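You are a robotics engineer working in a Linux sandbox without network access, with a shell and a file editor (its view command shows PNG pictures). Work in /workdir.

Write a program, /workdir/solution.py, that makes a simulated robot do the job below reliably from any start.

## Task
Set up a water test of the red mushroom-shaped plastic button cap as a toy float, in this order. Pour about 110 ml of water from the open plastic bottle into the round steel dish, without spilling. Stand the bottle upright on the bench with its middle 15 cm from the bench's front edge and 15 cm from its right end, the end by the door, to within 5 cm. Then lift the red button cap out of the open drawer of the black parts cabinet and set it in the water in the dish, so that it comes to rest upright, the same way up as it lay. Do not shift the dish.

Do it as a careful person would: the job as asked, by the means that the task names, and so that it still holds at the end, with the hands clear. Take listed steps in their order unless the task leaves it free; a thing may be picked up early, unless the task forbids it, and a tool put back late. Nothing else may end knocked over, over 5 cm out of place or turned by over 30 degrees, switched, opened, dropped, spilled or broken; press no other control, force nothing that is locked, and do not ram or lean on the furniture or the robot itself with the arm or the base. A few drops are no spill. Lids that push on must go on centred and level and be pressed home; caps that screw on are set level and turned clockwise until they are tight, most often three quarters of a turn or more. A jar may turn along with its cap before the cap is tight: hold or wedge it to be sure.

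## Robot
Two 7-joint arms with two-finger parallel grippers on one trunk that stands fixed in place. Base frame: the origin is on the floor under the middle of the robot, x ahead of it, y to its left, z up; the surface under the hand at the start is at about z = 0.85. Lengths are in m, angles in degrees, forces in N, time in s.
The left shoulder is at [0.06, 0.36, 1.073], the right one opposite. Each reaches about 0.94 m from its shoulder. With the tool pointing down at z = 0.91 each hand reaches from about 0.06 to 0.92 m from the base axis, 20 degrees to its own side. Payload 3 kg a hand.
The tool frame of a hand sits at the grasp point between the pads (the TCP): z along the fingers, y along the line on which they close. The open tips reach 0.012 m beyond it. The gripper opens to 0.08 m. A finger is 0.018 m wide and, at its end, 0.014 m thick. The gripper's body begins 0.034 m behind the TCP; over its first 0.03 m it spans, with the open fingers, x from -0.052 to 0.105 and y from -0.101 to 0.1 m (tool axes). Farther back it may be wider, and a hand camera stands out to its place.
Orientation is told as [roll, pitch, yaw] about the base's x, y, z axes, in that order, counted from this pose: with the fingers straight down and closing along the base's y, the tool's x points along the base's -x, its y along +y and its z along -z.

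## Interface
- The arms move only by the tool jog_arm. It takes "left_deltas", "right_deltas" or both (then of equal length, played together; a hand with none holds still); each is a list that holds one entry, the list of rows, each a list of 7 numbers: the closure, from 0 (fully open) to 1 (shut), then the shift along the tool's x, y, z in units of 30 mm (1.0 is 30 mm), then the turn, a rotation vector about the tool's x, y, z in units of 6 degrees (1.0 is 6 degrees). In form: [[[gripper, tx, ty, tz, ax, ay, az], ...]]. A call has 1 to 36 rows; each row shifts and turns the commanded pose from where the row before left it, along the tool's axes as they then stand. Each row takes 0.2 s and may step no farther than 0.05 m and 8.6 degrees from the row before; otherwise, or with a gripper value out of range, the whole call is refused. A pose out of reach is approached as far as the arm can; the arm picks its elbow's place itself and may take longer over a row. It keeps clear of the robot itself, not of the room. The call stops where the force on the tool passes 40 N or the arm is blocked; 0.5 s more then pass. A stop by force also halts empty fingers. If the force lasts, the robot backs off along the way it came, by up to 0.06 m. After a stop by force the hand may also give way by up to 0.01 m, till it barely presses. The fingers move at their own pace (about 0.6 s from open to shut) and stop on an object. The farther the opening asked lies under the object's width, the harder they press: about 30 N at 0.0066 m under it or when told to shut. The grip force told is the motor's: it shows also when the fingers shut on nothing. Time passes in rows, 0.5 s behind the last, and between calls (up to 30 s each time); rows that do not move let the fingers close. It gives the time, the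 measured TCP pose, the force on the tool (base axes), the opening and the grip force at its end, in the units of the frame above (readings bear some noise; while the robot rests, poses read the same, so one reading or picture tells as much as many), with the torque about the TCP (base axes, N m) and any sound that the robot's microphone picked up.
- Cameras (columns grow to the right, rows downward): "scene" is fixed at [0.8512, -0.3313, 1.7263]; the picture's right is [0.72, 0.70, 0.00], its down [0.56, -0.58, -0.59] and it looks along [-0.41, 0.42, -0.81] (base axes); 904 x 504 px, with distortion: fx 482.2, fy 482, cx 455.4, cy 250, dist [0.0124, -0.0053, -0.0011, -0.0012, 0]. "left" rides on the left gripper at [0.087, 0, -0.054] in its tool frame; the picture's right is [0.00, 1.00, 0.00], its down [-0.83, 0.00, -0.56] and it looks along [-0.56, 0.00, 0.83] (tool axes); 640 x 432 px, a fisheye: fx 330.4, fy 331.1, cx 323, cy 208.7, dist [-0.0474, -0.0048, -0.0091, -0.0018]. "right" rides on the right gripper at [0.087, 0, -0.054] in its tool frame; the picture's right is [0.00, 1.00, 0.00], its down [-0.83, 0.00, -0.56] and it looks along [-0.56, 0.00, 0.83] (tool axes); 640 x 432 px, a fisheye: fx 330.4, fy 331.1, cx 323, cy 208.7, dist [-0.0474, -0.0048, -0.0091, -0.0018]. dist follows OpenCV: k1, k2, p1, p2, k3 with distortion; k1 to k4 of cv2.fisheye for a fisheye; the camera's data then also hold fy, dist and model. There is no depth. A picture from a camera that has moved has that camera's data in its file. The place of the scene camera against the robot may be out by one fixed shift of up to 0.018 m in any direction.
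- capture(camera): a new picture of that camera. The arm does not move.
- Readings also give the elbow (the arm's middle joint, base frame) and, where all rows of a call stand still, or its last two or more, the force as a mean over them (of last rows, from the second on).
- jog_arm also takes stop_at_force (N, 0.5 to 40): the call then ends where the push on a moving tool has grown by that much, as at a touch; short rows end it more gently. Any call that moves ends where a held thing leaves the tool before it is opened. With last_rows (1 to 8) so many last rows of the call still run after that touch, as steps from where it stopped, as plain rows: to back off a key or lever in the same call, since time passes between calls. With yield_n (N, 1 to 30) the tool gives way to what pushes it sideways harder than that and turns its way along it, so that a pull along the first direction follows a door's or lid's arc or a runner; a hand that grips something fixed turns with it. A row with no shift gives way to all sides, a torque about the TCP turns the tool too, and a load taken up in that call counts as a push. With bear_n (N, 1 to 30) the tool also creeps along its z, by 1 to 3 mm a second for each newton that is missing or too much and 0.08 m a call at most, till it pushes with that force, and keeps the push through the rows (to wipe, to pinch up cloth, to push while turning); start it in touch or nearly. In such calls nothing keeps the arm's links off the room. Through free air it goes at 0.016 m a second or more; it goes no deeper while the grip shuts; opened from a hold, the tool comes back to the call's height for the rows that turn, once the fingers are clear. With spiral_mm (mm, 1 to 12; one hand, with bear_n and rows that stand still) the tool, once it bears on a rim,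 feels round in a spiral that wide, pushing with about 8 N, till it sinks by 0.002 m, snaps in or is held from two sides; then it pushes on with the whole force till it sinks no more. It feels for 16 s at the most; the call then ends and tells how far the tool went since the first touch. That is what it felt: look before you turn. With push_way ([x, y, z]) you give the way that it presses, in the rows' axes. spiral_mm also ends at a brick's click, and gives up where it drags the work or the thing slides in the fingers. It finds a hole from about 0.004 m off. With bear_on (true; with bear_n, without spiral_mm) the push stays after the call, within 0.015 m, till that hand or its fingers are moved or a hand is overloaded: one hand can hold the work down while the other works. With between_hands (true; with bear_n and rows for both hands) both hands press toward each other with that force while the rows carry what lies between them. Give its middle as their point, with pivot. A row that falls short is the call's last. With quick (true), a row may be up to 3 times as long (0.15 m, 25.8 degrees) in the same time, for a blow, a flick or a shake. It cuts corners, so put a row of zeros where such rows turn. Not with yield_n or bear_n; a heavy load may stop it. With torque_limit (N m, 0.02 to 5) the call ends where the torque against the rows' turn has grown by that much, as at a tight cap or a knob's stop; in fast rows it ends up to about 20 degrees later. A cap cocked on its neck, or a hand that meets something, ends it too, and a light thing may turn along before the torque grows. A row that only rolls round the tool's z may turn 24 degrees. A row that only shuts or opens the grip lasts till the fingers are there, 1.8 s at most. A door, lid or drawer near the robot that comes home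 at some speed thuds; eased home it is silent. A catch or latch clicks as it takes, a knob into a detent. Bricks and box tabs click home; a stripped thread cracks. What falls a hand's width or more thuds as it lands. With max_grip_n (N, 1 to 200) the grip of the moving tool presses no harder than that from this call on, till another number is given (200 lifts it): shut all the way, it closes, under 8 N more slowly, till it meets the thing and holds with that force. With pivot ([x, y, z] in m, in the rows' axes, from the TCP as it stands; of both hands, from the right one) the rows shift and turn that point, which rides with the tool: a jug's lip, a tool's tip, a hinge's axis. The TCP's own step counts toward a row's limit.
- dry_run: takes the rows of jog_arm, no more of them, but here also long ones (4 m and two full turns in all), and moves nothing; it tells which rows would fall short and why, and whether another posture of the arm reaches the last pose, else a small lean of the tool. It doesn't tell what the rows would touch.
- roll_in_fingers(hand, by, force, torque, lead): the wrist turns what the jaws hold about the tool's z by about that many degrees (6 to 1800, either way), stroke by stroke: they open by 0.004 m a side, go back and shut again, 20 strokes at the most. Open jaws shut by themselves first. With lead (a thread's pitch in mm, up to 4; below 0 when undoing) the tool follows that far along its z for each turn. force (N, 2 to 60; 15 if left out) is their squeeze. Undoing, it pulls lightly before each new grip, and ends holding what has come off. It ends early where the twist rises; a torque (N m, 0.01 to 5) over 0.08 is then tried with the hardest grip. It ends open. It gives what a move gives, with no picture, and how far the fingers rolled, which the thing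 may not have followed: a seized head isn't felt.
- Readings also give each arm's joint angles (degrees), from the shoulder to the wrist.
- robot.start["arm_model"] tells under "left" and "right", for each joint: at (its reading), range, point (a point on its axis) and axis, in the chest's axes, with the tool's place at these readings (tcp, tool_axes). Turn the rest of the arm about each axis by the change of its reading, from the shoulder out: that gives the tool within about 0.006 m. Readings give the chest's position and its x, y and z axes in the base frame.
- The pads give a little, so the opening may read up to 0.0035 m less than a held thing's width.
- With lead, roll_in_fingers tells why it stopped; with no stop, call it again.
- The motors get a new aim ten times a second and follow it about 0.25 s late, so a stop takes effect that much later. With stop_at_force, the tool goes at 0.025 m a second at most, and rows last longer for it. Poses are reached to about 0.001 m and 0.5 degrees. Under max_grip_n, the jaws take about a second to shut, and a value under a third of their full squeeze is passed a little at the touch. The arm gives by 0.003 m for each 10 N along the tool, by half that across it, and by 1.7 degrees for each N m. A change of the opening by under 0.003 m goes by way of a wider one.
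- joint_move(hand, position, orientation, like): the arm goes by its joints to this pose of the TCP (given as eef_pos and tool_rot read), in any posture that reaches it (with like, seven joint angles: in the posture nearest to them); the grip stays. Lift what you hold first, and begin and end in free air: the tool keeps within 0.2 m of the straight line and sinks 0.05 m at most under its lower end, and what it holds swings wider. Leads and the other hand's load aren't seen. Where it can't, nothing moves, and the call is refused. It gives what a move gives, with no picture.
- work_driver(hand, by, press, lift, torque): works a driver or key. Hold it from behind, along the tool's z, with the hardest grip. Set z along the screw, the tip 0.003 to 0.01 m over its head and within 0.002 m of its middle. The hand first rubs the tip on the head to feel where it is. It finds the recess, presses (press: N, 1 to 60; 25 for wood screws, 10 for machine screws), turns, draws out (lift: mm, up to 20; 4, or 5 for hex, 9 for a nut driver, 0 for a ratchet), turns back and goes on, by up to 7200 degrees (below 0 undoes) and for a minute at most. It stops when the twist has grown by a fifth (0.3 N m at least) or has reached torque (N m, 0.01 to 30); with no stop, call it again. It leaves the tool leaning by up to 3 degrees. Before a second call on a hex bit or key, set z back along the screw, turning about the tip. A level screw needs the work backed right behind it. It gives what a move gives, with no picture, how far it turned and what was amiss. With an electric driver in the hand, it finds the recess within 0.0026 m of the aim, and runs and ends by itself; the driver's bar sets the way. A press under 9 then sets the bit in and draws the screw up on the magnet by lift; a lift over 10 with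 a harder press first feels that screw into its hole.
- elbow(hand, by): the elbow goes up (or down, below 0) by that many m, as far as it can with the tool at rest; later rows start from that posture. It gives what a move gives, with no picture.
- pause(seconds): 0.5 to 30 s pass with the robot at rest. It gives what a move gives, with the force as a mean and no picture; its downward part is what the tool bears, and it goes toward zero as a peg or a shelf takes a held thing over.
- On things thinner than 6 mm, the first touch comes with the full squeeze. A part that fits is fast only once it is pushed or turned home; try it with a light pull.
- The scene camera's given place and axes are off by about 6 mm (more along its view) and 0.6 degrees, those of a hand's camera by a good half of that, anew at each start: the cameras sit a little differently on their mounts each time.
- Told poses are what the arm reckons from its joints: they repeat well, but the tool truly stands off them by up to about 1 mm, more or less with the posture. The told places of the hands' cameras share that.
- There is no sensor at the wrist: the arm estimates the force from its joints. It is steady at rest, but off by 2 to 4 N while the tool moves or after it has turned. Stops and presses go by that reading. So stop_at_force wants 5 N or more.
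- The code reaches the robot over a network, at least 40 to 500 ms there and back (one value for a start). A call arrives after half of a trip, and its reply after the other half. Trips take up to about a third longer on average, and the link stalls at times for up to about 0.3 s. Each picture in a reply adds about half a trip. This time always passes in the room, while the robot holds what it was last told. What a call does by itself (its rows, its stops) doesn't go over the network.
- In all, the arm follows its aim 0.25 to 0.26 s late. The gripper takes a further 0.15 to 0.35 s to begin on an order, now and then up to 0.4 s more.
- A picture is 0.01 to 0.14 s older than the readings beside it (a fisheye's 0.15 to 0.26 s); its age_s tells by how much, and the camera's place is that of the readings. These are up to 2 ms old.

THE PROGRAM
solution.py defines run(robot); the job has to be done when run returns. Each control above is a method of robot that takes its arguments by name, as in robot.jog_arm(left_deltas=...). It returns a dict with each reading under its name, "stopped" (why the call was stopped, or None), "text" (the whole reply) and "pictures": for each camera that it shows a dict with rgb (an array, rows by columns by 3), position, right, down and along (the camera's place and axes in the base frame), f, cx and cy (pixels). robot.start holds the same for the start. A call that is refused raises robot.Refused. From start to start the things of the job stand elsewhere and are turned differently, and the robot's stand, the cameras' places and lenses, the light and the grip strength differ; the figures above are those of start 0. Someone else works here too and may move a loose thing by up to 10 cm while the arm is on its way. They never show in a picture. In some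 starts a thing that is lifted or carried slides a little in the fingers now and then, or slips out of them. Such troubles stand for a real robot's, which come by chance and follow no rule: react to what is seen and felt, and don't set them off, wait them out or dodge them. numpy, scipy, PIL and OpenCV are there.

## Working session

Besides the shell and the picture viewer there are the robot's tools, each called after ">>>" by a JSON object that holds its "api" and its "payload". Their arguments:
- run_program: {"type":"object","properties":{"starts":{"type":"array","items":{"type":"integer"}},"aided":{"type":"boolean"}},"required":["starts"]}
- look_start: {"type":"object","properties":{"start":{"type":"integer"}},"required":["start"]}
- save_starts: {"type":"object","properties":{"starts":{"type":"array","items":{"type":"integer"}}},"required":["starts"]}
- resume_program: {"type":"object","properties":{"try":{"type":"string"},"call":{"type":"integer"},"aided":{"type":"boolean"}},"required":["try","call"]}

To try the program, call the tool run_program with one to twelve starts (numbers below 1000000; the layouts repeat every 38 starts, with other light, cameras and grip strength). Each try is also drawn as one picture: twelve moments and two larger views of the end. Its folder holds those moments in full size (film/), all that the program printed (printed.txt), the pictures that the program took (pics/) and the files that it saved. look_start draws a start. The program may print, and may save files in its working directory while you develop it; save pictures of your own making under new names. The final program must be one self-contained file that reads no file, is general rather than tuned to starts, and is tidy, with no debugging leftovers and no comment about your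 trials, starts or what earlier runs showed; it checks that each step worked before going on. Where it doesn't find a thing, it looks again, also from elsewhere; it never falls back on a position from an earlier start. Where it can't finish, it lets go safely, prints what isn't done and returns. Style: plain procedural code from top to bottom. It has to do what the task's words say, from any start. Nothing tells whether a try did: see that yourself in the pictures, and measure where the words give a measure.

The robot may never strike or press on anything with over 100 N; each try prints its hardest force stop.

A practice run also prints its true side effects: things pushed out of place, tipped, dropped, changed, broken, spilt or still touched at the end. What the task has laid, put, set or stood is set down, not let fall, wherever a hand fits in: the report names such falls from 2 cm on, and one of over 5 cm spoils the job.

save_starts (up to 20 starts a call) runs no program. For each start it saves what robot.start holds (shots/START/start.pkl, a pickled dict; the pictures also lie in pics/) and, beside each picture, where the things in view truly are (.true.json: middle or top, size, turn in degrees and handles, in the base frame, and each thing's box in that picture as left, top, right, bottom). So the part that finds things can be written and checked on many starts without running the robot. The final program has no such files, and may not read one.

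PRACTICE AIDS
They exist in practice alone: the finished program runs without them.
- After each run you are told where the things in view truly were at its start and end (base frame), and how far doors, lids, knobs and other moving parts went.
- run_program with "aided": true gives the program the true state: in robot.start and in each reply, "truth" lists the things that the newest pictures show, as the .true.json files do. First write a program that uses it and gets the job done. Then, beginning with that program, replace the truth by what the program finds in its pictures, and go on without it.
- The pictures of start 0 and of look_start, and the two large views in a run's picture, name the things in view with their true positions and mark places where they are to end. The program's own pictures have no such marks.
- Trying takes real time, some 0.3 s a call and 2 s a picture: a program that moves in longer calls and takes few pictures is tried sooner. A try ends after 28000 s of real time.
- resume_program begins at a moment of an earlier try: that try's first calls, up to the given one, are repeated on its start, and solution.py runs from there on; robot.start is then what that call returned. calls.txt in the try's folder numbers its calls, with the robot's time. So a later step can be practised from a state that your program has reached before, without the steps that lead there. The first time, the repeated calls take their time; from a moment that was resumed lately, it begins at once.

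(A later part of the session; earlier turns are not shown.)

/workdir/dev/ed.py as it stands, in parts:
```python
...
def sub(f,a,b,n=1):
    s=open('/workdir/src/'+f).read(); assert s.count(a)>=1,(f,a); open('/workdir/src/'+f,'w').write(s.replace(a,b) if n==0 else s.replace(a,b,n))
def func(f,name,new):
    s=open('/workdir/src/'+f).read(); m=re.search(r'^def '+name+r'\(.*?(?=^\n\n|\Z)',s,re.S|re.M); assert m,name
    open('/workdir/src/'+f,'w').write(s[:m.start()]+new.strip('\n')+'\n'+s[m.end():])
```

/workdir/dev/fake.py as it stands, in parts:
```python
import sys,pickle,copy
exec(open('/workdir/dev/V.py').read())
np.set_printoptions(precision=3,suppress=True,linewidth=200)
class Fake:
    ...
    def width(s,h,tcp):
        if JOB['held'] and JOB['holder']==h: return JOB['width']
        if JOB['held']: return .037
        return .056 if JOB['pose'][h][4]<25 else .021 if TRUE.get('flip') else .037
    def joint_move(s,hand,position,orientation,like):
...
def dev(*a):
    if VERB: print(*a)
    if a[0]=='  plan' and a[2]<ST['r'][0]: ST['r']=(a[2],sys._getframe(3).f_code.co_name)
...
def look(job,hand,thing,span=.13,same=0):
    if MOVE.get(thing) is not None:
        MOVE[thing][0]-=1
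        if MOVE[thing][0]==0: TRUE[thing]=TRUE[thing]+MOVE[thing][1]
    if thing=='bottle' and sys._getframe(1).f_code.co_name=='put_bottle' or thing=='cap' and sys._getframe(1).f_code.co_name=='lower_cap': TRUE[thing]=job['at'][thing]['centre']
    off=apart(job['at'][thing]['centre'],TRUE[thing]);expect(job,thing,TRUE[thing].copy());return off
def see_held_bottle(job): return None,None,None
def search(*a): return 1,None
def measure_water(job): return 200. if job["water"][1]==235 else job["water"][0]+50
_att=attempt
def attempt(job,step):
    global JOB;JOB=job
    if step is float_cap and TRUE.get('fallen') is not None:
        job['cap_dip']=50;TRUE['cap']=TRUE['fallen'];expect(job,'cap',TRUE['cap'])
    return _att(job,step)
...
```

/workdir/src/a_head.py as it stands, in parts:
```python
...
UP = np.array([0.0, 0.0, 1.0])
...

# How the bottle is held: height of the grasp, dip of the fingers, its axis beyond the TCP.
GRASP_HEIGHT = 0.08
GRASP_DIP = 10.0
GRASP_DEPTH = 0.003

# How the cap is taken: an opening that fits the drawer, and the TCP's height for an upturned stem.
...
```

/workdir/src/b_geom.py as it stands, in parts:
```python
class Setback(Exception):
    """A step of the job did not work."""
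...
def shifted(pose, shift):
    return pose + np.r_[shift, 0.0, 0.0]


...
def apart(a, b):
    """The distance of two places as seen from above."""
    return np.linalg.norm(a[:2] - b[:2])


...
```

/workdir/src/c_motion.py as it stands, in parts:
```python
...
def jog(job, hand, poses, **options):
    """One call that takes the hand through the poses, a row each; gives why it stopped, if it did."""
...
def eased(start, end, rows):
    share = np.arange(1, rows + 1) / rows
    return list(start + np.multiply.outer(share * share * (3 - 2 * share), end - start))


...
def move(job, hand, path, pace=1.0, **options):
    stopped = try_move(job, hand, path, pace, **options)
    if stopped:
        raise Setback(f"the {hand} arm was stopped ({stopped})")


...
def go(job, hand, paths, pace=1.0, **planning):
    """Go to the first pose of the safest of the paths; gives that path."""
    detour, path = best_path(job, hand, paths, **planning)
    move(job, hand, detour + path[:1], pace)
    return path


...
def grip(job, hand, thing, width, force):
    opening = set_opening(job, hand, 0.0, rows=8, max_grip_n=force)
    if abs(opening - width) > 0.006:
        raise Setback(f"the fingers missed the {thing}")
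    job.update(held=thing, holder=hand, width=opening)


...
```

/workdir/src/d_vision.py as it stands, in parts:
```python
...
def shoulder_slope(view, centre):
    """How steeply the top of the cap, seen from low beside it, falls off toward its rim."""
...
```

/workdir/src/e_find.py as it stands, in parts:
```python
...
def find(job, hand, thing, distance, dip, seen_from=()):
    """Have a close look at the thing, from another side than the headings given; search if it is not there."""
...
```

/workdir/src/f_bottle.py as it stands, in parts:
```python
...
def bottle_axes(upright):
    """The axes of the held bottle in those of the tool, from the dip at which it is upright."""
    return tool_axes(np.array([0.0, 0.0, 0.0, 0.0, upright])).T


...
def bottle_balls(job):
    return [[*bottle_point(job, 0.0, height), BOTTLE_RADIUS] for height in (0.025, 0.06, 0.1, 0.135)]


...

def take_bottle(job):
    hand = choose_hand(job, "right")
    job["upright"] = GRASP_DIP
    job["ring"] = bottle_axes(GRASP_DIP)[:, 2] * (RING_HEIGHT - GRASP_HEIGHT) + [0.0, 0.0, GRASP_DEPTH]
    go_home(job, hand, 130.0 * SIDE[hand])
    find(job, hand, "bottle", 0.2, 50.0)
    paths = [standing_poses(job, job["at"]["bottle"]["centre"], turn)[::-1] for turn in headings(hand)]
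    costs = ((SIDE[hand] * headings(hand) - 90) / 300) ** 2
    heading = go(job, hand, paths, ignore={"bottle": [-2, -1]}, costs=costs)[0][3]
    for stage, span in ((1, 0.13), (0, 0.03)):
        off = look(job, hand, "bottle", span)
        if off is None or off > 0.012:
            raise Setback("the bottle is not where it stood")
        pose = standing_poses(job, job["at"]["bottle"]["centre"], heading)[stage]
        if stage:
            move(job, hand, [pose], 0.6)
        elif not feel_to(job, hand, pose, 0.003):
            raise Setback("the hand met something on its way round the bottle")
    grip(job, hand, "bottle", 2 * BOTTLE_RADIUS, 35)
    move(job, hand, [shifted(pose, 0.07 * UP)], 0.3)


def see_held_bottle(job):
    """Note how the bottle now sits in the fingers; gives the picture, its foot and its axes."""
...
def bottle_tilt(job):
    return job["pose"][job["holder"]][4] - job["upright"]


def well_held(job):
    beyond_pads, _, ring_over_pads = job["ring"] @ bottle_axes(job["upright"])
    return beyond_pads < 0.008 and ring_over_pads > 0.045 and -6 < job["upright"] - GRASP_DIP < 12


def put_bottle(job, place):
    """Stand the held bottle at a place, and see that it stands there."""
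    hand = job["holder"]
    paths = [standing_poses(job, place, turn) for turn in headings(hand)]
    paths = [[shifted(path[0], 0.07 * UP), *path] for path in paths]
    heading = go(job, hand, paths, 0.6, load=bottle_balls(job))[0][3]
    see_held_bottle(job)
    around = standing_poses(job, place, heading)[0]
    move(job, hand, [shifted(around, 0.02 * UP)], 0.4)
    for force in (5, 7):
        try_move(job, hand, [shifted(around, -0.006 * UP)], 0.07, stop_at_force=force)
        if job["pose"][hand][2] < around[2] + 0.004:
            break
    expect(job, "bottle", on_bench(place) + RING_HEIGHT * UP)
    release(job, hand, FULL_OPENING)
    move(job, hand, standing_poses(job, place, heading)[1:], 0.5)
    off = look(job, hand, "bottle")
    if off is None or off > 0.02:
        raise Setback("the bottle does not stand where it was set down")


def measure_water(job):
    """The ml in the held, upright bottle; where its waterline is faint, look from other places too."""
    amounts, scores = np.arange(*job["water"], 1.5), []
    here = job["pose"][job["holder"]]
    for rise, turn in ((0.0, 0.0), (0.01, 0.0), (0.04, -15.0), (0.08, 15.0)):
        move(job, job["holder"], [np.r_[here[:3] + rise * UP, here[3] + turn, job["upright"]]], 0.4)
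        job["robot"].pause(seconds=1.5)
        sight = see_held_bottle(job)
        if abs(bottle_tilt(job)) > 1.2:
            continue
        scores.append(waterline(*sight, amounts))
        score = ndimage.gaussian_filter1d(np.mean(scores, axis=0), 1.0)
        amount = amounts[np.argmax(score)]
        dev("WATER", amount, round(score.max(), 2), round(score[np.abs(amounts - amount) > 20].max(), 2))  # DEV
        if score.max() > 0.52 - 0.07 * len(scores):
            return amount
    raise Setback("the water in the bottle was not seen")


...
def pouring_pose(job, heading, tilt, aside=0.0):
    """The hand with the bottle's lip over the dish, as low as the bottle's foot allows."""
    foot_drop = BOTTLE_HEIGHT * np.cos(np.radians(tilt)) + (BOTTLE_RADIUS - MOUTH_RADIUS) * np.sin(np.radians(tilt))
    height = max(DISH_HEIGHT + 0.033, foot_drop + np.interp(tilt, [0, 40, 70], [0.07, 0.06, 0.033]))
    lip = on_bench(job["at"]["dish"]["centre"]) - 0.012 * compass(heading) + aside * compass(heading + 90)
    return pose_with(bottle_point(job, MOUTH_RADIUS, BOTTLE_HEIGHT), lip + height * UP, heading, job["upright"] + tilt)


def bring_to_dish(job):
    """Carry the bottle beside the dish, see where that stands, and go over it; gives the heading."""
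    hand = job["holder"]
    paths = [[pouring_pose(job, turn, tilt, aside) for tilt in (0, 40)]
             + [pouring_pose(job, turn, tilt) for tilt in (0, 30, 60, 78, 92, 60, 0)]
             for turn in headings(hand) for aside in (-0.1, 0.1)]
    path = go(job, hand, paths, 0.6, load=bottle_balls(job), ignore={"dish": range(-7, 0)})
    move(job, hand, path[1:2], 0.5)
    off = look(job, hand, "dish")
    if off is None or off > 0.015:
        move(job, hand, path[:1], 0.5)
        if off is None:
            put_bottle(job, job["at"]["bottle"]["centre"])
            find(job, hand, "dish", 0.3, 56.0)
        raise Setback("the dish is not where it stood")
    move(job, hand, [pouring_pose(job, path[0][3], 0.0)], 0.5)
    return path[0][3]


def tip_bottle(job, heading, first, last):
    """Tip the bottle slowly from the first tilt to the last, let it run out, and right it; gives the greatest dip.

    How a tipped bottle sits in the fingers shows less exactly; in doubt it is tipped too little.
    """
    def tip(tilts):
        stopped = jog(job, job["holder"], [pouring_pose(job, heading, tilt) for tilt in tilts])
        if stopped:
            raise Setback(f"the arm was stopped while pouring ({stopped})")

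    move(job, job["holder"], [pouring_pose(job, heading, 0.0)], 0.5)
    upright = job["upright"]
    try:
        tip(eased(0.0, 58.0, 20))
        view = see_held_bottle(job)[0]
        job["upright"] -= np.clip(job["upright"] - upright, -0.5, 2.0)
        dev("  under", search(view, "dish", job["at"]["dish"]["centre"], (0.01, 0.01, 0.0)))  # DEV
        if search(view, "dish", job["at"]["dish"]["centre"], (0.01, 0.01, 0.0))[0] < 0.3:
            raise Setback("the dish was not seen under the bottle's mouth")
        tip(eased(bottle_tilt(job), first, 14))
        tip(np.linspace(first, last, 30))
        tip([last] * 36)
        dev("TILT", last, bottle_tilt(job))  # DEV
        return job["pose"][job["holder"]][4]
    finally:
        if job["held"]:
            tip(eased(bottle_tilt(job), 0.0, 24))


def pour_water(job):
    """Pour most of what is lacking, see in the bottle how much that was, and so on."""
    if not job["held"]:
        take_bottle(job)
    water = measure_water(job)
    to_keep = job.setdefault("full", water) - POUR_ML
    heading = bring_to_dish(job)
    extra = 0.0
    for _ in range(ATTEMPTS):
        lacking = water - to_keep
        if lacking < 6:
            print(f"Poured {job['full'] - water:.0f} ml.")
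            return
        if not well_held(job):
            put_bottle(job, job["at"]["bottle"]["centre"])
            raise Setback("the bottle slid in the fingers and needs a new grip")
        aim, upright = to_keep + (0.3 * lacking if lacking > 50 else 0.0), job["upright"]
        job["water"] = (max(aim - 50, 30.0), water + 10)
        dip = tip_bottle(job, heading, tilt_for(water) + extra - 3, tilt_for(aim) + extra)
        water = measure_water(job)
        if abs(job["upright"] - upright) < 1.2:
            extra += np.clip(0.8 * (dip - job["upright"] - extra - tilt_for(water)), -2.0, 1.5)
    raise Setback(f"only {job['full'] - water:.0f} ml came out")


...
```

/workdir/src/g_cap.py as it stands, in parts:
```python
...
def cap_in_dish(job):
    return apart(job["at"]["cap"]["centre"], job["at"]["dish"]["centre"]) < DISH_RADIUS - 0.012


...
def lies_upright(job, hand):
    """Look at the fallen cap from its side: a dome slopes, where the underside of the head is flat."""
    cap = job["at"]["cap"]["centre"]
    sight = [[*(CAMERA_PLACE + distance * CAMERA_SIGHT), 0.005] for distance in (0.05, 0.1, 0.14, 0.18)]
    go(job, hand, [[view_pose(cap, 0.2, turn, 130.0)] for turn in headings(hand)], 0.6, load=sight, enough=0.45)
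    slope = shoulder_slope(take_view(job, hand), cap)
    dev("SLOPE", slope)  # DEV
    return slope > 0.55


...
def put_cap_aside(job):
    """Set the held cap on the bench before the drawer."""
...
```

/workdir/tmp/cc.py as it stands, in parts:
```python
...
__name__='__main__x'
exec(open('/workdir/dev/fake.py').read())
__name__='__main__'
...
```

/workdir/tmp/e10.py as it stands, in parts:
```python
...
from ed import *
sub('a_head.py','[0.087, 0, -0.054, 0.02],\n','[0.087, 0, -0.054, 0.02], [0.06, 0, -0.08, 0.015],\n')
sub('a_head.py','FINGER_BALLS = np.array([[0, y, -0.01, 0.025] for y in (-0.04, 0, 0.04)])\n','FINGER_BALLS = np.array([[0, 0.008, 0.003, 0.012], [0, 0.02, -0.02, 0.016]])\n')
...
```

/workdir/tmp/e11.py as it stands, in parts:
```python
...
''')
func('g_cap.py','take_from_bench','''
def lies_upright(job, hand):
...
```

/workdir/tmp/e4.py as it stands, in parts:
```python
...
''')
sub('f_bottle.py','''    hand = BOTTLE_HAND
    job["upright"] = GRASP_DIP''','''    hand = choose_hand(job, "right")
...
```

View /workdir/tmp/m.png

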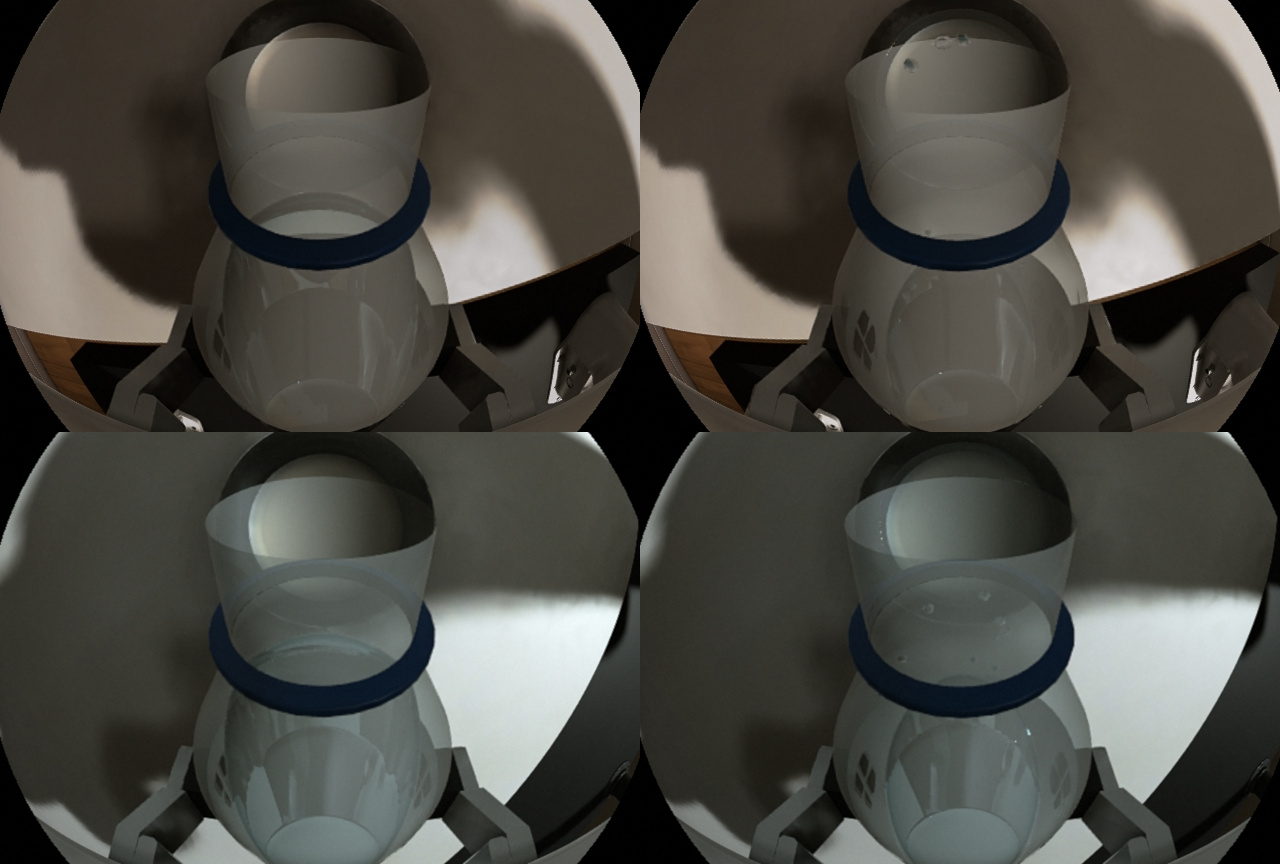

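```bash
cd /workdir && rm -rf src_v022 && cp -r src src_v022 && cat > tmp/e12.py <<'E'
import sys;sys.path.insert(0,'/workdir/dev')
from ed import *
sub('g_cap.py','return slope > 0.55','return slope > 0.5')
sub('g_cap.py','DISH_RADIUS - 0.012','DISH_RADIUS - 0.008')
sub('f_bottle.py','''def well_held(job):
    beyond_pads, _, ring_over_pads = job["ring"] @ bottle_axes(job["upright"])
    return beyond_pads < 0.008 and ring_over_pads > 0.045 and -6 < job["upright"] - GRASP_DIP < 12


''','')
sub('f_bottle.py','''    paths = [[shifted(path[0], 0.07 * UP), *path] for path in paths]
''','''    lift = np.clip(apart(job["pose"][hand], place), 0.025, BOTTLE_LIFT)
    paths = [[shifted(path[0], lift * UP), *path] for path in paths]
''')
sub('f_bottle.py','move(job, hand, [shifted(pose, 0.07 * UP)], 0.3)','move(job, hand, [shifted(pose, BOTTLE_LIFT * UP)], 0.3)')
sub('f_bottle.py','[0.07, 0.06, 0.033]','[BOTTLE_LIFT, 0.06, 0.033]')
sub('a_head.py','''# How the bottle is held: height of the grasp, dip of the fingers, its axis beyond the TCP.
GRASP_HEIGHT = 0.08
GRASP_DIP = 10.0
GRASP_DEPTH = 0.003
''','''# How the bottle is held: height of the grasp, dip of the fingers, its axis beyond the TCP,
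# its foot over the bench, and a tilt at which nothing runs out yet.
GRASP_HEIGHT = 0.08
GRASP_DIP = 10.0
GRASP_DEPTH = 0.003
BOTTLE_LIFT = 0.07
DRY_TILT = 58.0
''')
sub('f_bottle.py','''def measure_water(job):''','''def check_grip(job):
    """See the held bottle; if it has slid far in the fingers, stand it down for a new grip."""
    sight = see_held_bottle(job)
    beyond_pads, _, ring_over_pads = job["ring"] @ bottle_axes(job["upright"])
    if beyond_pads > 0.008 or ring_over_pads < 0.045 or not -6 < job["upright"] - GRASP_DIP < 12:
        put_bottle(job, job["at"]["bottle"]["centre"])
        raise Setback("the bottle slid in the fingers and needs a new grip")
    return sight


def measure_water(job):''')
sub('f_bottle.py','''        sight = see_held_bottle(job)
        if abs''','''        sight = check_grip(job)
        if abs''')
sub('f_bottle.py','0.52 - 0.07 * len(scores)','0.59 - 0.09 * len(scores)')
func('f_bottle.py','bring_to_dish','''
def bring_to_dish(job):
    """Carry the bottle beside the dish and lean it, to see where that stands; gives the upright pose there."""
    hand = job["holder"]
    paths = [[pouring_pose(job, turn, tilt, aside * (tilt < DRY_TILT)) for tilt in (0, 40, DRY_TILT, 78, 92, DRY_TILT, 0)]
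             for turn in headings(hand) for aside in (-0.1, 0.1)]
    costs = [0.3 * apart(path[0], job["pose"][hand]) for path in paths]
    beside, leaning = go(job, hand, paths, 0.6, load=bottle_balls(job), ignore={"dish": [-4, -3, -2]}, costs=costs)[:2]
    move(job, hand, [leaning], 0.5)
    off = look(job, hand, "dish")
    if off is None or off > 0.015:
        move(job, hand, [beside], 0.5)
        if off is None:
            put_bottle(job, job["at"]["bottle"]["centre"])
            find(job, hand, "dish", 0.3, 56.0)
        raise Setback("the dish is not where it stood")
    return beside
''')
func('f_bottle.py','tip_bottle','''
def tip_bottle(job, first, last):
    """Tip the bottle slowly from the first tilt to the last, let it run out, and right it; gives the greatest dip.

    How a tipped bottle sits in the fingers shows less exactly; in doubt it is tipped too little.
    """
    def tip(tilts):
        stopped = jog(job, hand, [pouring_pose(job, beside[3], tilt) for tilt in tilts])
        if stopped:
            raise Setback(f"the arm was stopped while pouring ({stopped})")

    hand, upright = job["holder"], job["upright"]
    beside = bring_to_dish(job)
    try:
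        move(job, hand, [pouring_pose(job, beside[3], DRY_TILT)], 0.25)
        see_held_bottle(job)
        job["upright"] -= np.clip(job["upright"] - upright, -0.5, 2.0)
        tip(eased(bottle_tilt(job), first, 14))
        tip(np.linspace(first, last, 30))
        tip([last] * 36)
        dev("TILT", last, bottle_tilt(job))  # DEV
        return job["pose"][hand][4]
    finally:
        if job["held"]:
            if bottle_tilt(job) > DRY_TILT + 3:
                tip(eased(bottle_tilt(job), DRY_TILT, 14))
            move(job, hand, [beside], 0.5)
''')
sub('f_bottle.py','''    heading = bring_to_dish(job)
''','')
sub('f_bottle.py','''        if not well_held(job):
            put_bottle(job, job["at"]["bottle"]["centre"])
            raise Setback("the bottle slid in the fingers and needs a new grip")
''','')
sub('f_bottle.py','dip = tip_bottle(job, heading, ','dip = tip_bottle(job, ')
sub('f_bottle.py','''        take_bottle(job)
    goal =''','''        take_bottle(job)
        check_grip(job)
    goal =''')
E
python3 tmp/e12.py; cat >> dev/fake.py <<'E'
E
python3 - <<'E'
s=open('/workdir/dev/fake.py').read()
s=s.replace("def search(*a): return 1,None\n","def shoulder_slope(*a): return .2 if TRUE.get('flip') else .8\n")
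s=s.replace(".021 if TRUE.get('flip') else .037",".021 if TRUE.get('flip') and tcp[2]>.872 else .037")
s=s.replace("_att=attempt\n","_att=attempt\n_pca=put_cap_aside\ndef put_cap_aside(job):\n    _pca(job);TRUE['cap']=job['at']['cap']['centre']\n")
open('/workdir/dev/fake.py','w').write(s)
E
time python3 dev/fake.py none,fall 1
```

```text
(30, 'none', 0) 192 (0.013, 'take_from_drawer') (19.0, 2, 'take_from_drawer') (0.22, 'take_from_drawer') [] 0
76 runs, mean time 207.1578947368421
real	5m48.792s
user	10m46.643s
sys	0m19.969s
```

```bash
cd /workdir && ./mk
```

```text
1212 solution.py
```

>>> {"api": "run_program", "payload": {"starts": [64,67,41,56,53,72], "aided": true}}

```text
start 64: the program ran to its end; ended at 312 s after 107 calls; force stops 0; side effects: none; picture: runs/023_start64/film.png
truly, at the start (base frame, m): distilled water bottle middle [0.732, 0.006, 0.929], turned -126.0 degrees; parts dish middle [0.52, -0.029, 0.867], turned 44.0 degrees; bench front strip top [0.41, 0.65, 0.85], turned -90.0 degrees; mushroom button cap middle [0.877, 0.021, 0.907], turned -90.0 degrees; lid middle [0.6, -0.18, 0.858], turned -90.0 degrees; project box middle [0.877, 0.021, 0.886], turned -90.0 degrees
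truly, at the end (base frame, m): distilled water bottle middle [0.43, -0.172, 0.929], turned -115.0 degrees; parts dish middle [0.52, -0.029, 0.867], turned 44.0 degrees; bench front strip top [0.41, 0.65, 0.85], turned -90.0 degrees; mushroom button cap middle [0.526, -0.028, 0.868], turned -80.0 degrees; lid middle [0.6, -0.18, 0.858], turned -90.0 degrees; project box middle [0.877, 0.021, 0.886], turned -90.0 degrees; bottom-row far-right drawer middle [0.903, 0.021, 0.889], slid to 0.115 (shut 0.0, open 0.118)
truly, parts that move: batteries drawer slides from 0 (shut) to 118 (open) mm: 0 at the start, 0 to 0 on the way, 0 at the end; fifth-lowest-row fourth-from-left drawer slides from 0 (shut) to 118 (open) mm: 0 at the start, 0 to 0 on the way, 0 at the end; fifth-lowest-row fifth-from-left drawer slides from 0 (shut) to 118 (open) mm: 0 at the start, 0 to 0 on the way, 0 at the end; bolts drawer slides from 0 (shut) to 118 (open) mm: 0 at the start, 0 to 0 on the way, 0 at the end; servo angle dial turns from -90 (shut) to 90 (open) degrees: -0 at the start, -0 to -0 on the way, -0 at the end; servo tester switch turns from -12 (shut) to 12 (open) degrees: -12 at the start, -12 to -12 on the way, -12 at the end; bottom-row far-right drawer slides from 0 (shut) to 118 (open) mm: 115 at the start, 115 to 115 on the way, 115 at the end; fifth-lowest-row seventh-from-left drawer slides from 0 (shut) to 118 (open) mm: 0 at the start, 0 to 0 on the way, 0 at the end
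Poured 112 ml.
Done.

start 67: the program ran to its end; ended at 373 s after 136 calls; force stops 0; side effects: none; picture: runs/023_start67/film.png
truly, at the start (base frame, m): distilled water bottle middle [0.596, -0.006, 0.929], turned -105.0 degrees; parts dish middle [0.463, 0.019, 0.867], turned -113.0 degrees; bench front strip top [0.41, 0.6, 0.85], turned -90.0 degrees; mushroom button cap middle [0.877, -0.029, 0.907], turned -90.0 degrees; lid middle [0.6, -0.23, 0.858], turned -90.0 degrees; sweep button middle [0.587, 0.508, 0.883], slid to -0.0 (shut 0.0, open 0.003); battery pack middle [0.641, 0.512, 0.896], turned -90.0 degrees; servo tester switch middle [0.587, 0.544, 0.882], turned to -12.0 degrees (shut -12.0, open 12.0)
truly, at the end (base frame, m): distilled water bottle middle [0.427, -0.227, 0.929], turned -95.0 degrees; parts dish middle [0.463, 0.019, 0.867], turned -113.0 degrees; bench front strip top [0.41, 0.6, 0.85], turned -90.0 degrees; mushroom button cap middle [0.468, 0.019, 0.868], turned -93.0 degrees; lid middle [0.6, -0.23, 0.858], turned -90.0 degrees; jumper wire middle [0.556, 0.628, 0.852], turned 50.0 degrees; alcohol dispenser dish middle [0.6, 0.9, 0.95], slid to -0.0 (shut 0.0, open 0.007); servo angle dial middle [0.591, 0.588, 0.889], turned to -0.0 degrees (shut -90.0, open 90.0)
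truly, parts that move: sweep button slides from 0 (shut) to 3 (open) mm: -0 at the start, -0 to -0 on the way, -0 at the end; servo tester switch turns from -12 (shut) to 12 (open) degrees: -12 at the start, -12 to -12 on the way, -12 at the end; caps drawer slides from 0 (shut) to 118 (open) mm: 0 at the start, 0 to 0 on the way, 0 at the end; fifth-lowest-row fourth-from-left drawer slides from 0 (shut) to 118 (open) mm: 0 at the start, 0 to 0 on the way, 0 at the end; fifth-lowest-row third-from-left drawer slides from 0 (shut) to 118 (open) mm: 0 at the start, 0 to 0 on the way, 0 at the end; servos drawer slides from 0 (shut) to 118 (open) mm: 0 at the start, 0 to 0 on the way, 0 at the end; alcohol dispenser dish slides from 0 (shut) to 7 (open) mm: -0 at the start, -0 to -0 on the way, -0 at the end; servo angle dial turns from -90 (shut) to 90 (open) degrees: -0 at the start, -0 to -0 on the way, -0 at the end
Poured 112 ml.
Done.

start 41: the program ran to its end; ended at 443 s after 169 calls; force stops 0; side effects: none; picture: runs/023_start41/film.png
truly, at the start (base frame, m): distilled water bottle middle [0.662, -0.147, 0.929], turned 29.0 degrees; parts dish middle [0.399, -0.052, 0.867], turned -6.0 degrees; bench front strip top [0.36, 0.65, 0.85], turned -90.0 degrees; mushroom button cap middle [0.827, 0.021, 0.907], turned -90.0 degrees; lid middle [0.55, -0.18, 0.858], turned -90.0 degrees
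truly, at the end (base frame, m): distilled water bottle middle [0.377, -0.177, 0.929], turned 65.0 degrees; parts dish middle [0.399, -0.052, 0.867], turned -6.0 degrees; mushroom button cap middle [0.393, -0.053, 0.869], turned 105.0 degrees; lid middle [0.55, -0.18, 0.858], turned -90.0 degrees
truly, parts that move: wire drawer slides from 0 (shut) to 118 (open) mm: 0 at the start, 0 to 0 on the way, 0 at the end; batteries drawer slides from 0 (shut) to 118 (open) mm: 0 at the start, 0 to 0 on the way, 0 at the end; caps drawer slides from 0 (shut) to 118 (open) mm: 0 at the start, 0 to 0 on the way, 0 at the end; servos drawer slides from 0 (shut) to 118 (open) mm: 0 at the start, 0 to 0 on the way, 0 at the end; gears drawer slides from 0 (shut) to 118 (open) mm: 0 at the start, 0 to 0 on the way, 0 at the end; bolts drawer slides from 0 (shut) to 118 (open) mm: 0 at the start, 0 to 0 on the way, 0 at the end; fifth-lowest-row fourth-from-left drawer slides from 0 (shut) to 118 (open) mm: 0 at the start, 0 to 0 on the way, 0 at the end; fifth-lowest-row fifth-from-left drawer slides from 0 (shut) to 118 (open) mm: 0 at the start, 0 to 0 on the way, 0 at the end
Setback: the bottle slid in the fingers and needs a new grip.
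Poured 115 ml.
Done.

start 56: the program ran to its end; ended at 531 s after 184 calls; force stops 0; side effects: none; picture: runs/023_start56/film.png
truly, at the start (base frame, m): distilled water bottle middle [0.464, -0.178, 0.929], turned -105.0 degrees; parts dish middle [0.456, 0.077, 0.867], turned -143.0 degrees; bench front strip top [0.41, 0.6, 0.85], turned -90.0 degrees; mushroom button cap middle [0.877, -0.029, 0.907], turned -90.0 degrees; lid middle [0.6, -0.23, 0.858], turned -90.0 degrees; battery pack middle [0.641, 0.512, 0.896], turned -90.0 degrees; sweep button middle [0.587, 0.508, 0.883], slid to -0.0 (shut 0.0, open 0.003); servo tester switch middle [0.587, 0.544, 0.882], turned to -12.0 degrees (shut -12.0, open 12.0); fifth-lowest-row third-from-left drawer middle [1.019, 0.239, 1.112], slid to 0.0 (shut 0.0, open 0.118); fifth-lowest-row fourth-from-left drawer middle [1.019, 0.18, 1.112], slid to 0.0 (shut 0.0, open 0.118); fourth-lowest-row third-from-left drawer middle [1.019, 0.239, 1.067], slid to 0.0 (shut 0.0, open 0.118); fourth-lowest-row fourth-from-left drawer middle [1.019, 0.18, 1.067], slid to 0.0 (shut 0.0, open 0.118); wire drawer middle [1.018, 0.21, 1.2], slid to 0.0 (shut 0.0, open 0.118); fifth-lowest-row second-from-left drawer middle [1.019, 0.299, 1.112], slid to 0.0 (shut 0.0, open 0.118); fifth-lowest-row fifth-from-left drawer middle [1.019, 0.12, 1.112], slid to 0.0 (shut 0.0, open 0.118); servo horn middle [0.649, 0.578, 0.921], turned to -0.0 degrees (shut -92.0, open 92.0)
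truly, at the end (base frame, m): distilled water bottle middle [0.429, -0.225, 0.929], turned 75.0 degrees; parts dish middle [0.456, 0.077, 0.867], turned -143.0 degrees; bench front strip top [0.41, 0.6, 0.85], turned -90.0 degrees; mushroom button cap middle [0.463, 0.077, 0.867], turned -90.0 degrees; lid middle [0.6, -0.23, 0.858], turned -90.0 degrees; jumper wire middle [0.556, 0.628, 0.852], turned 50.0 degrees; alcohol dispenser dish middle [0.6, 0.9, 0.95], slid to -0.0 (shut 0.0, open 0.007); servo angle dial middle [0.591, 0.588, 0.889], turned to -0.0 degrees (shut -90.0, open 90.0); jumper wire middle [0.578, 0.752, 0.852], turned -55.0 degrees
truly, parts that move: sweep button slides from 0 (shut) to 3 (open) mm: -0 at the start, -0 to -0 on the way, -0 at the end; servo tester switch turns from -12 (shut) to 12 (open) degrees: -12 at the start, -12 to -12 on the way, -12 at the end; fifth-lowest-row third-from-left drawer slides from 0 (shut) to 118 (open) mm: 0 at the start, 0 to 0 on the way, 0 at the end; fifth-lowest-row fourth-from-left drawer slides from 0 (shut) to 118 (open) mm: 0 at the start, 0 to 0 on the way, 0 at the end; fourth-lowest-row third-from-left drawer slides from 0 (shut) to 118 (open) mm: 0 at the start, 0 to 0 on the way, 0 at the end; fourth-lowest-row fourth-from-left drawer slides from 0 (shut) to 118 (open) mm: 0 at the start, 0 to 0 on the way, 0 at the end; wire drawer slides from 0 (shut) to 118 (open) mm: 0 at the start, 0 to 0 on the way, 0 at the end; fifth-lowest-row second-from-left drawer slides from 0 (shut) to 118 (open) mm: 0 at the start, 0 to 0 on the way, 0 at the end
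Setback: the water in the bottle was not seen.
Setback: the bottle slid in the fingers and needs a new grip.
Poured 106 ml.
Done.

start 53: the program ran to its end; ended at 492 s after 192 calls; force stops 0; side effects: none; picture: runs/023_start53/film.png
truly, at the start (base frame, m): distilled water bottle middle [0.34, -0.154, 0.929], turned -105.0 degrees; parts dish middle [0.453, 0.161, 0.867], turned -179.0 degrees; bench front strip top [0.36, 0.55, 0.85], turned -90.0 degrees; mushroom button cap middle [0.827, -0.079, 0.907], turned -90.0 degrees; lid middle [0.55, -0.28, 0.858], turned -90.0 degrees; battery pack middle [0.591, 0.462, 0.896], turned -90.0 degrees; sweep button middle [0.537, 0.458, 0.883], slid to -0.0 (shut 0.0, open 0.003); servo tester switch middle [0.537, 0.494, 0.882], turned to -12.0 degrees (shut -12.0, open 12.0); servo horn middle [0.599, 0.528, 0.921], turned to -0.0 degrees (shut -92.0, open 92.0); servo tester middle [0.565, 0.5, 0.884], turned -90.0 degrees; fourth-lowest-row third-from-left drawer middle [0.969, 0.189, 1.067], slid to 0.0 (shut 0.0, open 0.118); fourth-lowest-row fourth-from-left drawer middle [0.969, 0.13, 1.067], slid to 0.0 (shut 0.0, open 0.118)
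truly, at the end (base frame, m): distilled water bottle middle [0.376, -0.273, 0.929], turned -175.0 degrees; parts dish middle [0.453, 0.161, 0.867], turned -179.0 degrees; bench front strip top [0.36, 0.55, 0.85], turned -90.0 degrees; mushroom button cap middle [0.46, 0.161, 0.868], turned -90.0 degrees; sweep button middle [0.537, 0.458, 0.883], slid to -0.0 (shut 0.0, open 0.003); alcohol dispenser dish middle [0.55, 0.85, 0.95], slid to -0.0 (shut 0.0, open 0.007); battery pack middle [0.591, 0.462, 0.896], turned -90.0 degrees; servo tester switch middle [0.537, 0.494, 0.882], turned to -12.0 degrees (shut -12.0, open 12.0); flux brush middle [0.538, 0.775, 0.866], turned -32.0 degrees; jumper wire middle [0.528, 0.702, 0.852], turned -55.0 degrees; jumper wire middle [0.506, 0.578, 0.852], turned 50.0 degrees; servo angle dial middle [0.541, 0.538, 0.889], turned to -0.0 degrees (shut -90.0, open 90.0); alcohol dispenser middle [0.55, 0.85, 0.894], turned -90.0 degrees; servo tester middle [0.565, 0.5, 0.884], turned -90.0 degrees; servo horn middle [0.599, 0.528, 0.921], turned to -0.0 degrees (shut -92.0, open 92.0); practice board middle [0.57, 0.64, 0.858], turned -86.0 degrees
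truly, parts that move: sweep button slides from 0 (shut) to 3 (open) mm: -0 at the start, -0 to -0 on the way, -0 at the end; servo tester switch turns from -12 (shut) to 12 (open) degrees: -12 at the start, -12 to -12 on the way, -12 at the end; servo horn turns from -92 (shut) to 92 (open) degrees: -0 at the start, -0 to -0 on the way, -0 at the end; fourth-lowest-row third-from-left drawer slides from 0 (shut) to 118 (open) mm: 0 at the start, 0 to 0 on the way, 0 at the end; fourth-lowest-row fourth-from-left drawer slides from 0 (shut) to 118 (open) mm: 0 at the start, 0 to 0 on the way, 0 at the end; relays drawer slides from 0 (shut) to 118 (open) mm: 0 at the start, 0 to 0 on the way, 0 at the end; fifth-lowest-row far-left drawer slides from 0 (shut) to 118 (open) mm: 0 at the start, 0 to 0 on the way, 0 at the end; batteries drawer slides from 0 (shut) to 118 (open) mm: 0 at the start, 0 to 0 on the way, 0 at the end
Setback: the bottle slid in the fingers and needs a new grip.
Poured 112 ml.
Done.

start 72: the program ran to its end; ended at 352 s after 151 calls; force stops 0; side effects: none; picture: runs/023_start72/film.png
truly, at the start (base frame, m): distilled water bottle middle [0.43, -0.024, 0.929], turned -145.0 degrees; parts dish middle [0.283, 0.188, 0.867], turned 123.0 degrees; bench front strip top [0.31, 0.6, 0.85], turned -90.0 degrees; mushroom button cap middle [0.777, -0.029, 0.907], turned -90.0 degrees; boards drawer middle [0.918, 0.329, 1.2], slid to 0.0 (shut 0.0, open 0.118); terminals drawer middle [0.919, 0.299, 1.157], slid to 0.0 (shut 0.0, open 0.118); relays drawer middle [0.919, 0.359, 1.157], slid to 0.0 (shut 0.0, open 0.118); fifth-lowest-row second-from-left drawer middle [0.919, 0.299, 1.112], slid to 0.0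 (shut 0.0, open 0.118); gears drawer middle [0.919, 0.239, 1.157], slid to 0.0 (shut 0.0, open 0.118); fifth-lowest-row far-left drawer middle [0.919, 0.359, 1.112], slid to 0.0 (shut 0.0, open 0.118); short relay middle [0.922, 0.301, 1.113], turned -96.0 degrees; micro servo middle [0.908, 0.358, 1.061], turned -98.0 degrees; wire drawer middle [0.918, 0.21, 1.2], slid to 0.0 (shut 0.0, open 0.118); fifth-lowest-row third-from-left drawer middle [0.919, 0.239, 1.112], slid to 0.0 (shut 0.0, open 0.118); fourth-lowest-row second-from-left drawer middle [0.919, 0.299, 1.067], slid to 0.0 (shut 0.0, open 0.118); fourth-lowest-row far-left drawer middle [0.919, 0.359, 1.067], slid to 0.0 (shut 0.0, open 0.118)
truly, at the end (base frame, m): distilled water bottle middle [0.332, -0.222, 0.929], turned 135.0 degrees; parts dish middle [0.282, 0.189, 0.867], turned 122.0 degrees; bench front strip top [0.31, 0.6, 0.85], turned -90.0 degrees; mushroom button cap middle [0.277, 0.187, 0.867], turned 110.0 degrees; alcohol dispenser dish middle [0.5, 0.9, 0.95], slid to -0.0 (shut 0.0, open 0.007); servo angle dial middle [0.491, 0.588, 0.889], turned to -0.0 degrees (shut -90.0, open 90.0); servo horn middle [0.549, 0.578, 0.921], turned to -0.0 degrees (shut -92.0, open 92.0); servo tester switch middle [0.487, 0.544, 0.882], turned to -12.0 degrees (shut -12.0, open 12.0); flux brush middle [0.488, 0.825, 0.866], turned -32.0 degrees; practice board middle [0.52, 0.69, 0.858], turned -86.0 degrees; sweep button middle [0.487, 0.508, 0.883], slid to -0.0 (shut 0.0, open 0.003); alcohol dispenser middle [0.5, 0.9, 0.894], turned -90.0 degrees; servo tester middle [0.515, 0.55, 0.884], turned -90.0 degrees; battery pack middle [0.541, 0.512, 0.896], turned -90.0 degrees; three-way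 terminal block middle [0.578, 0.715, 0.857], turned -62.0 degrees
truly, parts that move: boards drawer slides from 0 (shut) to 118 (open) mm: 0 at the start, 0 to 0 on the way, 0 at the end; terminals drawer slides from 0 (shut) to 118 (open) mm: 0 at the start, 0 to 0 on the way, 0 at the end; relays drawer slides from 0 (shut) to 118 (open) mm: 0 at the start, 0 to 0 on the way, 0 at the end; fifth-lowest-row second-from-left drawer slides from 0 (shut) to 118 (open) mm: 0 at the start, 0 to 0 on the way, 0 at the end; gears drawer slides from 0 (shut) to 118 (open) mm: 0 at the start, 0 to 0 on the way, 0 at the end; fifth-lowest-row far-left drawer slides from 0 (shut) to 118 (open) mm: 0 at the start, 0 to 0 on the way, 0 at the end; wire drawer slides from 0 (shut) to 118 (open) mm: 0 at the start, 0 to 0 on the way, 0 at the end; fifth-lowest-row third-from-left drawer slides from 0 (shut) to 118 (open) mm: 0 at the start, 0 to 0 on the way, 0 at the end
Setback: the bottle slid in the fingers and needs a new grip.
Setback: the bottle slid in the fingers and needs a new grip.
Poured 108 ml.
Done.
```

```bash
cd /workdir && ./dm runs/023_*; ./wl runs/023_start{41,56,53,72} | cut -c1-900; ./lg runs/023_start72 | tail -22 | cut -c1-190
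```

```text
runs/023_start41 1.6 ey<find_things [0.399, -0.052, 0.867, 0]
runs/023_start53 1.4 ey<find_things [0.453, 0.161, 0.867, 0]
runs/023_start56 1.8 ey<find_things [0.456, 0.077, 0.867, 0]
runs/023_start64 1.6 ey<find_things [0.52, -0.029, 0.867, 0]
runs/023_start67 1.5 ey<find_things [0.463, 0.019, 0.867, 0]
runs/023_start72 1.8 ey<find_things [0.283, 0.188, 0.867, 0] | 346.5 look<lower_cap [0.282, 0.189, 0.867, 0]
023_start41: r[1. 1.2 59.7|-0.3] W 199.5 0.68 0.28 r[1.8 1. 59.6|1.4] T87.0(87.0) r[3. 1. 58.4|1.5] r[3.2 0.8 58.1|0.1] W 134.0 0.77 0.43 r[2.3 0.3 59.4|-0.2] T90.4(90.6) r[5.2 0.5 57.4|5.5] r[4.6 0.5 57.8|-0.1] W 107.0 0.65 0.33 r[5.2 0.6 57.6|4.7] T90.4(90.4) r[4.6 0.9 56.4|4.5] r[4.4 0.7 52.9|-0.7] SETBACK the bottle slid in the fingers and needs a new grip r[1.2 0.6 59.7|-0.3] W 107.0 0.89 0.43 r[1.9 1. 60. |0.7] T90.4(90.5) r[2.8 1.4 59. |1.1] W 98.0 0.77 0.44 r[1.6 1.4 59.8|-0.1] T90.4(90.6) r[2.6 1.5 58.4|0.1] W 84.5 0.87 0.46 r[1.9 0.4 59.1|-0.2] 
023_start56: r[1.2 2.1 58.9|0.2] W 202.5 0.82 0.31 r[2.2 0.4 50.7|3.7] T86.7(86.7) r[2. 0.3 51.4|2.6] r[1.5 0.1 50.9|-0.0] W 149.0 0.62 0.35 r[2.2 0.4 50.8|-0.6] T88.3(88.3) r[2. 0.4 51.2|0.1] W 107.45 0.81 0.46 r[1.3 0. 50.3|1.2] T89.8(89.5) r[3.2 0.5 47.1|1.4] r[3.5 0.1 47.2|0.1] W 108.5 0.63 0.4 r[4. 0.6 44.7|2.6] T89.8(90.0) r[3.7 0.3 45.4|2.8] r[2.5 0.3 45.3|-1.5] r[4.5 -0.1 45.5|2.8] r[3. 0.8 46.4|-1.8] SETBACK the water in the bottle was not seen r[2.9 1. 46.6|-0.4] W 107.0 0.55 0.35 r[3. -0.6 44.1|-0.2] T90.1(90.4) r[3. -0.5 41.8|2.8] r[2.5 -0.8 41.6|-1.6] SETBACK the bottle slid in the fingers and needs a new grip r[3.3 1.6 59.4|0.1] W 105.5 0.91 0.43 r[2.7 0.6 58.4|0.2] T90.1(90.4) r[2.4 0.7 58.9|0.1] W 96.5 0.78 0.47 r[1.2 0.2 59.4|-0.3] 
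023_start53: r[2.8 1. 59.9|0.2] W 201.0 0.72 0.23 r[1.8 0.2 48.9|0.9] T86.9(87.3) r[2.5 0.1 48.9|4.7] r[0.5 0.3 49.2|-1.6] r[2.4 0.1 49.3|1.6] W 164.0 0.72 0.37 r[2.3 0.4 48.5|-0.4] T88.0(87.8) r[0.4 0.2 49.3|-1.5] r[1.3 0.1 49.5|0.8] W 112.4 0.57 0.35 r[2.8 -0.1 47.8|1.6] T90.7(90.7) r[1.5 0.2 49. |3.0] r[1.6 0.1 49.3|0.1] W 113.0 0.77 0.39 r[3.5 0.2 47.8|1.4] T90.7(90.4) r[1.4 0.2 49.3|-0.2] W 105.5 0.75 0.41 r[3.9 0.3 47.8|1.9] T91.8(92.1) r[1.7 0.2 48.6|3.5] r[1.3 0.1 48.5|-0.0] W 98.0 0.75 0.39 r[4.2 0.2 47.4|2.3] T91.8(92.0) r[1.7 -0.1 48.3|-0.4] W 98.0 0.76 0.37 r[4.3 0.1 47.2|2.6] T92.9(93.2) r[1.3 0.1 48.5|1.9] r[3.1 0. 47.7|1.7] SETBACK the bottle slid in the fingers and needs a new grip r[3.1 0.2 59.6|0.2] W 89.0 0.89 0.44 r[1.4 -0. 60.6|-0.8] 
023_start72: r[2.8 -1.9 59.6|0.7] W 201.0 0.68 0.23 r[4.3 -1.7 56.3|6.1] T86.9(87.1) r[4.7 -1.4 54.9|2.9] r[4.7 -1.7 55.4|0.1] W 141.5 0.83 0.42 r[4.5 -1.7 56. |0.3] T88.6(88.3) r[5.4 -1.4 55.1|0.9] W 114.65 0.8 0.42 r[6.1 -1.4 55.7|0.4] T89.9(89.9) r[6.7 -1.3 54.6|3.8] r[5.8 -1.5 49.2|-1.2] SETBACK the bottle slid in the fingers and needs a new grip r[2.4 -1.8 31.1|0.3] r[2.3 -2. 30.6|0.0] SETBACK the bottle slid in the fingers and needs a new grip r[3.1 -1.9 60.3|0.6] W 93.5 0.9 0.49 r[2.4 -2.2 60.5|-0.2] 
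 jog r 312.7 5 [0.776 -0.028 0.913 0.207 50. ] err [-0.4 0.2 4.1 0.2 -0. ] q [29 43 -7 90 -48 16 -111] F [0.7,-1.2,1.6] o 0.0467 0.1 @ 5 (right hand): FORCE
 jog r 313.6 2 [0.776 -0.028 0.914 -0.293 50. ] err [-0.5 -0.2 0.2 -0.3 -0. ] q [29 42 -7 90 -48 16 -111] F [-1.0,-0.1,0.0] o 0.0467 0.2 
 jog r 315.8 8 [0.776 -0.028 0.914 -0.306 49.8 ] err [-0.1 -0.1 -0.2 -0. -0.2] q [29 42 -7 90 -49 16 -110] F [-1.0,0.4,-0.1] o 0.0368 22.7 
PIC39 r take_from_drawer<take_cap {b: [-2,0,0],d: [-1,1,0],c: [-1,0,-4,1]}
 jog r 317.9 7 [0.771 -0.028 0.944 0.236 50.3 ] err [0.5 0.4 0.4 0.2 0.3] q [28 39 -4 92 -47 18 -114] F [-0.7,-0.7,-1.0] o 0.0368 22.3 
 jog r 321.4 15 [0.65 -0.028 0.92 -0.236 50.1 ] err [-0.5 0.5 0.3 -0.2 0.1] q [42 26 -15 114 -68 13 -86] F [0.4,0.2,-0.9] o 0.0368 21.9 
 plan right 0.96 0 [0.276 0.187 1.1 -160. 55. ]
 jog r 328.9 31 [0.5 0.094 0.919 -79.978 52.5 ] err [-0.1 -0. -1.5 0.1 -0.1] q [60 40 -8 82 -22 85 -40] F [-0.3,-1.0,1.7] o 0.0368 22.0 
 jog r 335.6 31 [0.352 0.215 0.92 -160.2 54.8 ] err [0.5 0.4 0.5 -0.2 -0.2] q [62 45 -7 73 25 93 30] F [-3.1,1.0,4.3] o 0.0368 21.8 
PIC40 r look<carry_cap {b: [-2,0,0],d: [-1,1,0],c: [425,-243,-11,5]}
 spot dish 0.93 ((0.94),([0.2817,0.1894,0.8849]))
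 spot dish 0.93 ((0.94),([0.2817,0.1894,0.8849]))
 look dish [0.2819 0.1893 0.8845] off 0.0004 mount [-1.9 -1.1 2.6 -0. -0.1 -0.1]
 jog r 338.5 8 [0.276 0.187 0.915 -159.886 55.1 ] err [-0.3 -0.4 -0.3 0.1 0.1] q [66 33 -6 94 25 82 30] F [-3.2,0.0,3.3] o 0.0368 21.7 
 jog r 340.6 5 [0.277 0.187 0.88 -159.871 55.3 ] err [0.6 -0.2 -0.2 0.1 0.3] q [66 36 -5 95 26 78 29] F [1.0,1.5,0.4] o 0.0368 21.7 
 jog r 342.1 5 [0.276 0.188 0.88 -159.886 55.1 ] err [-0.1 1. 0.3 -0. -0.2] q [66 36 -5 94 25 79 29] F [1.2,0.8,-0.4] o 0.0418 0.1 
 jog r 346.5 19 [0.276 0.187 0.96 -159.886 55.1 ] err [-0.1 -0.1 -0.2 0.1 0.1] q [65 30 -5 93 24 87 33] F [0.8,0.8,0.8] o 0.0418 0.0 
PIC41 r look<lower_cap {b: [-2,0,0],d: [0,0,0],c: [-1,0,10]}
 spot cap 1.0 ((1.0),([0.2795,0.1891,0.8536]))
 spot cap 1.0 ((1.0),([0.2792,0.189 ,0.8551]))
 look cap [0.2779 0.1884 0.861 ] off 0.0024 mount [-1.9 -1.1 2.6 -0. -0.1 -0.1]
 jog r 352.3 6 [0.277 0.187 1.1 -160.172 55. ] err [0.8 -0.4 0.1 -0.3 -0.1] q [65 24 -6 82 24 102 38] F [-0.6,1.5,0.5] o 0.0418 0.1 
```

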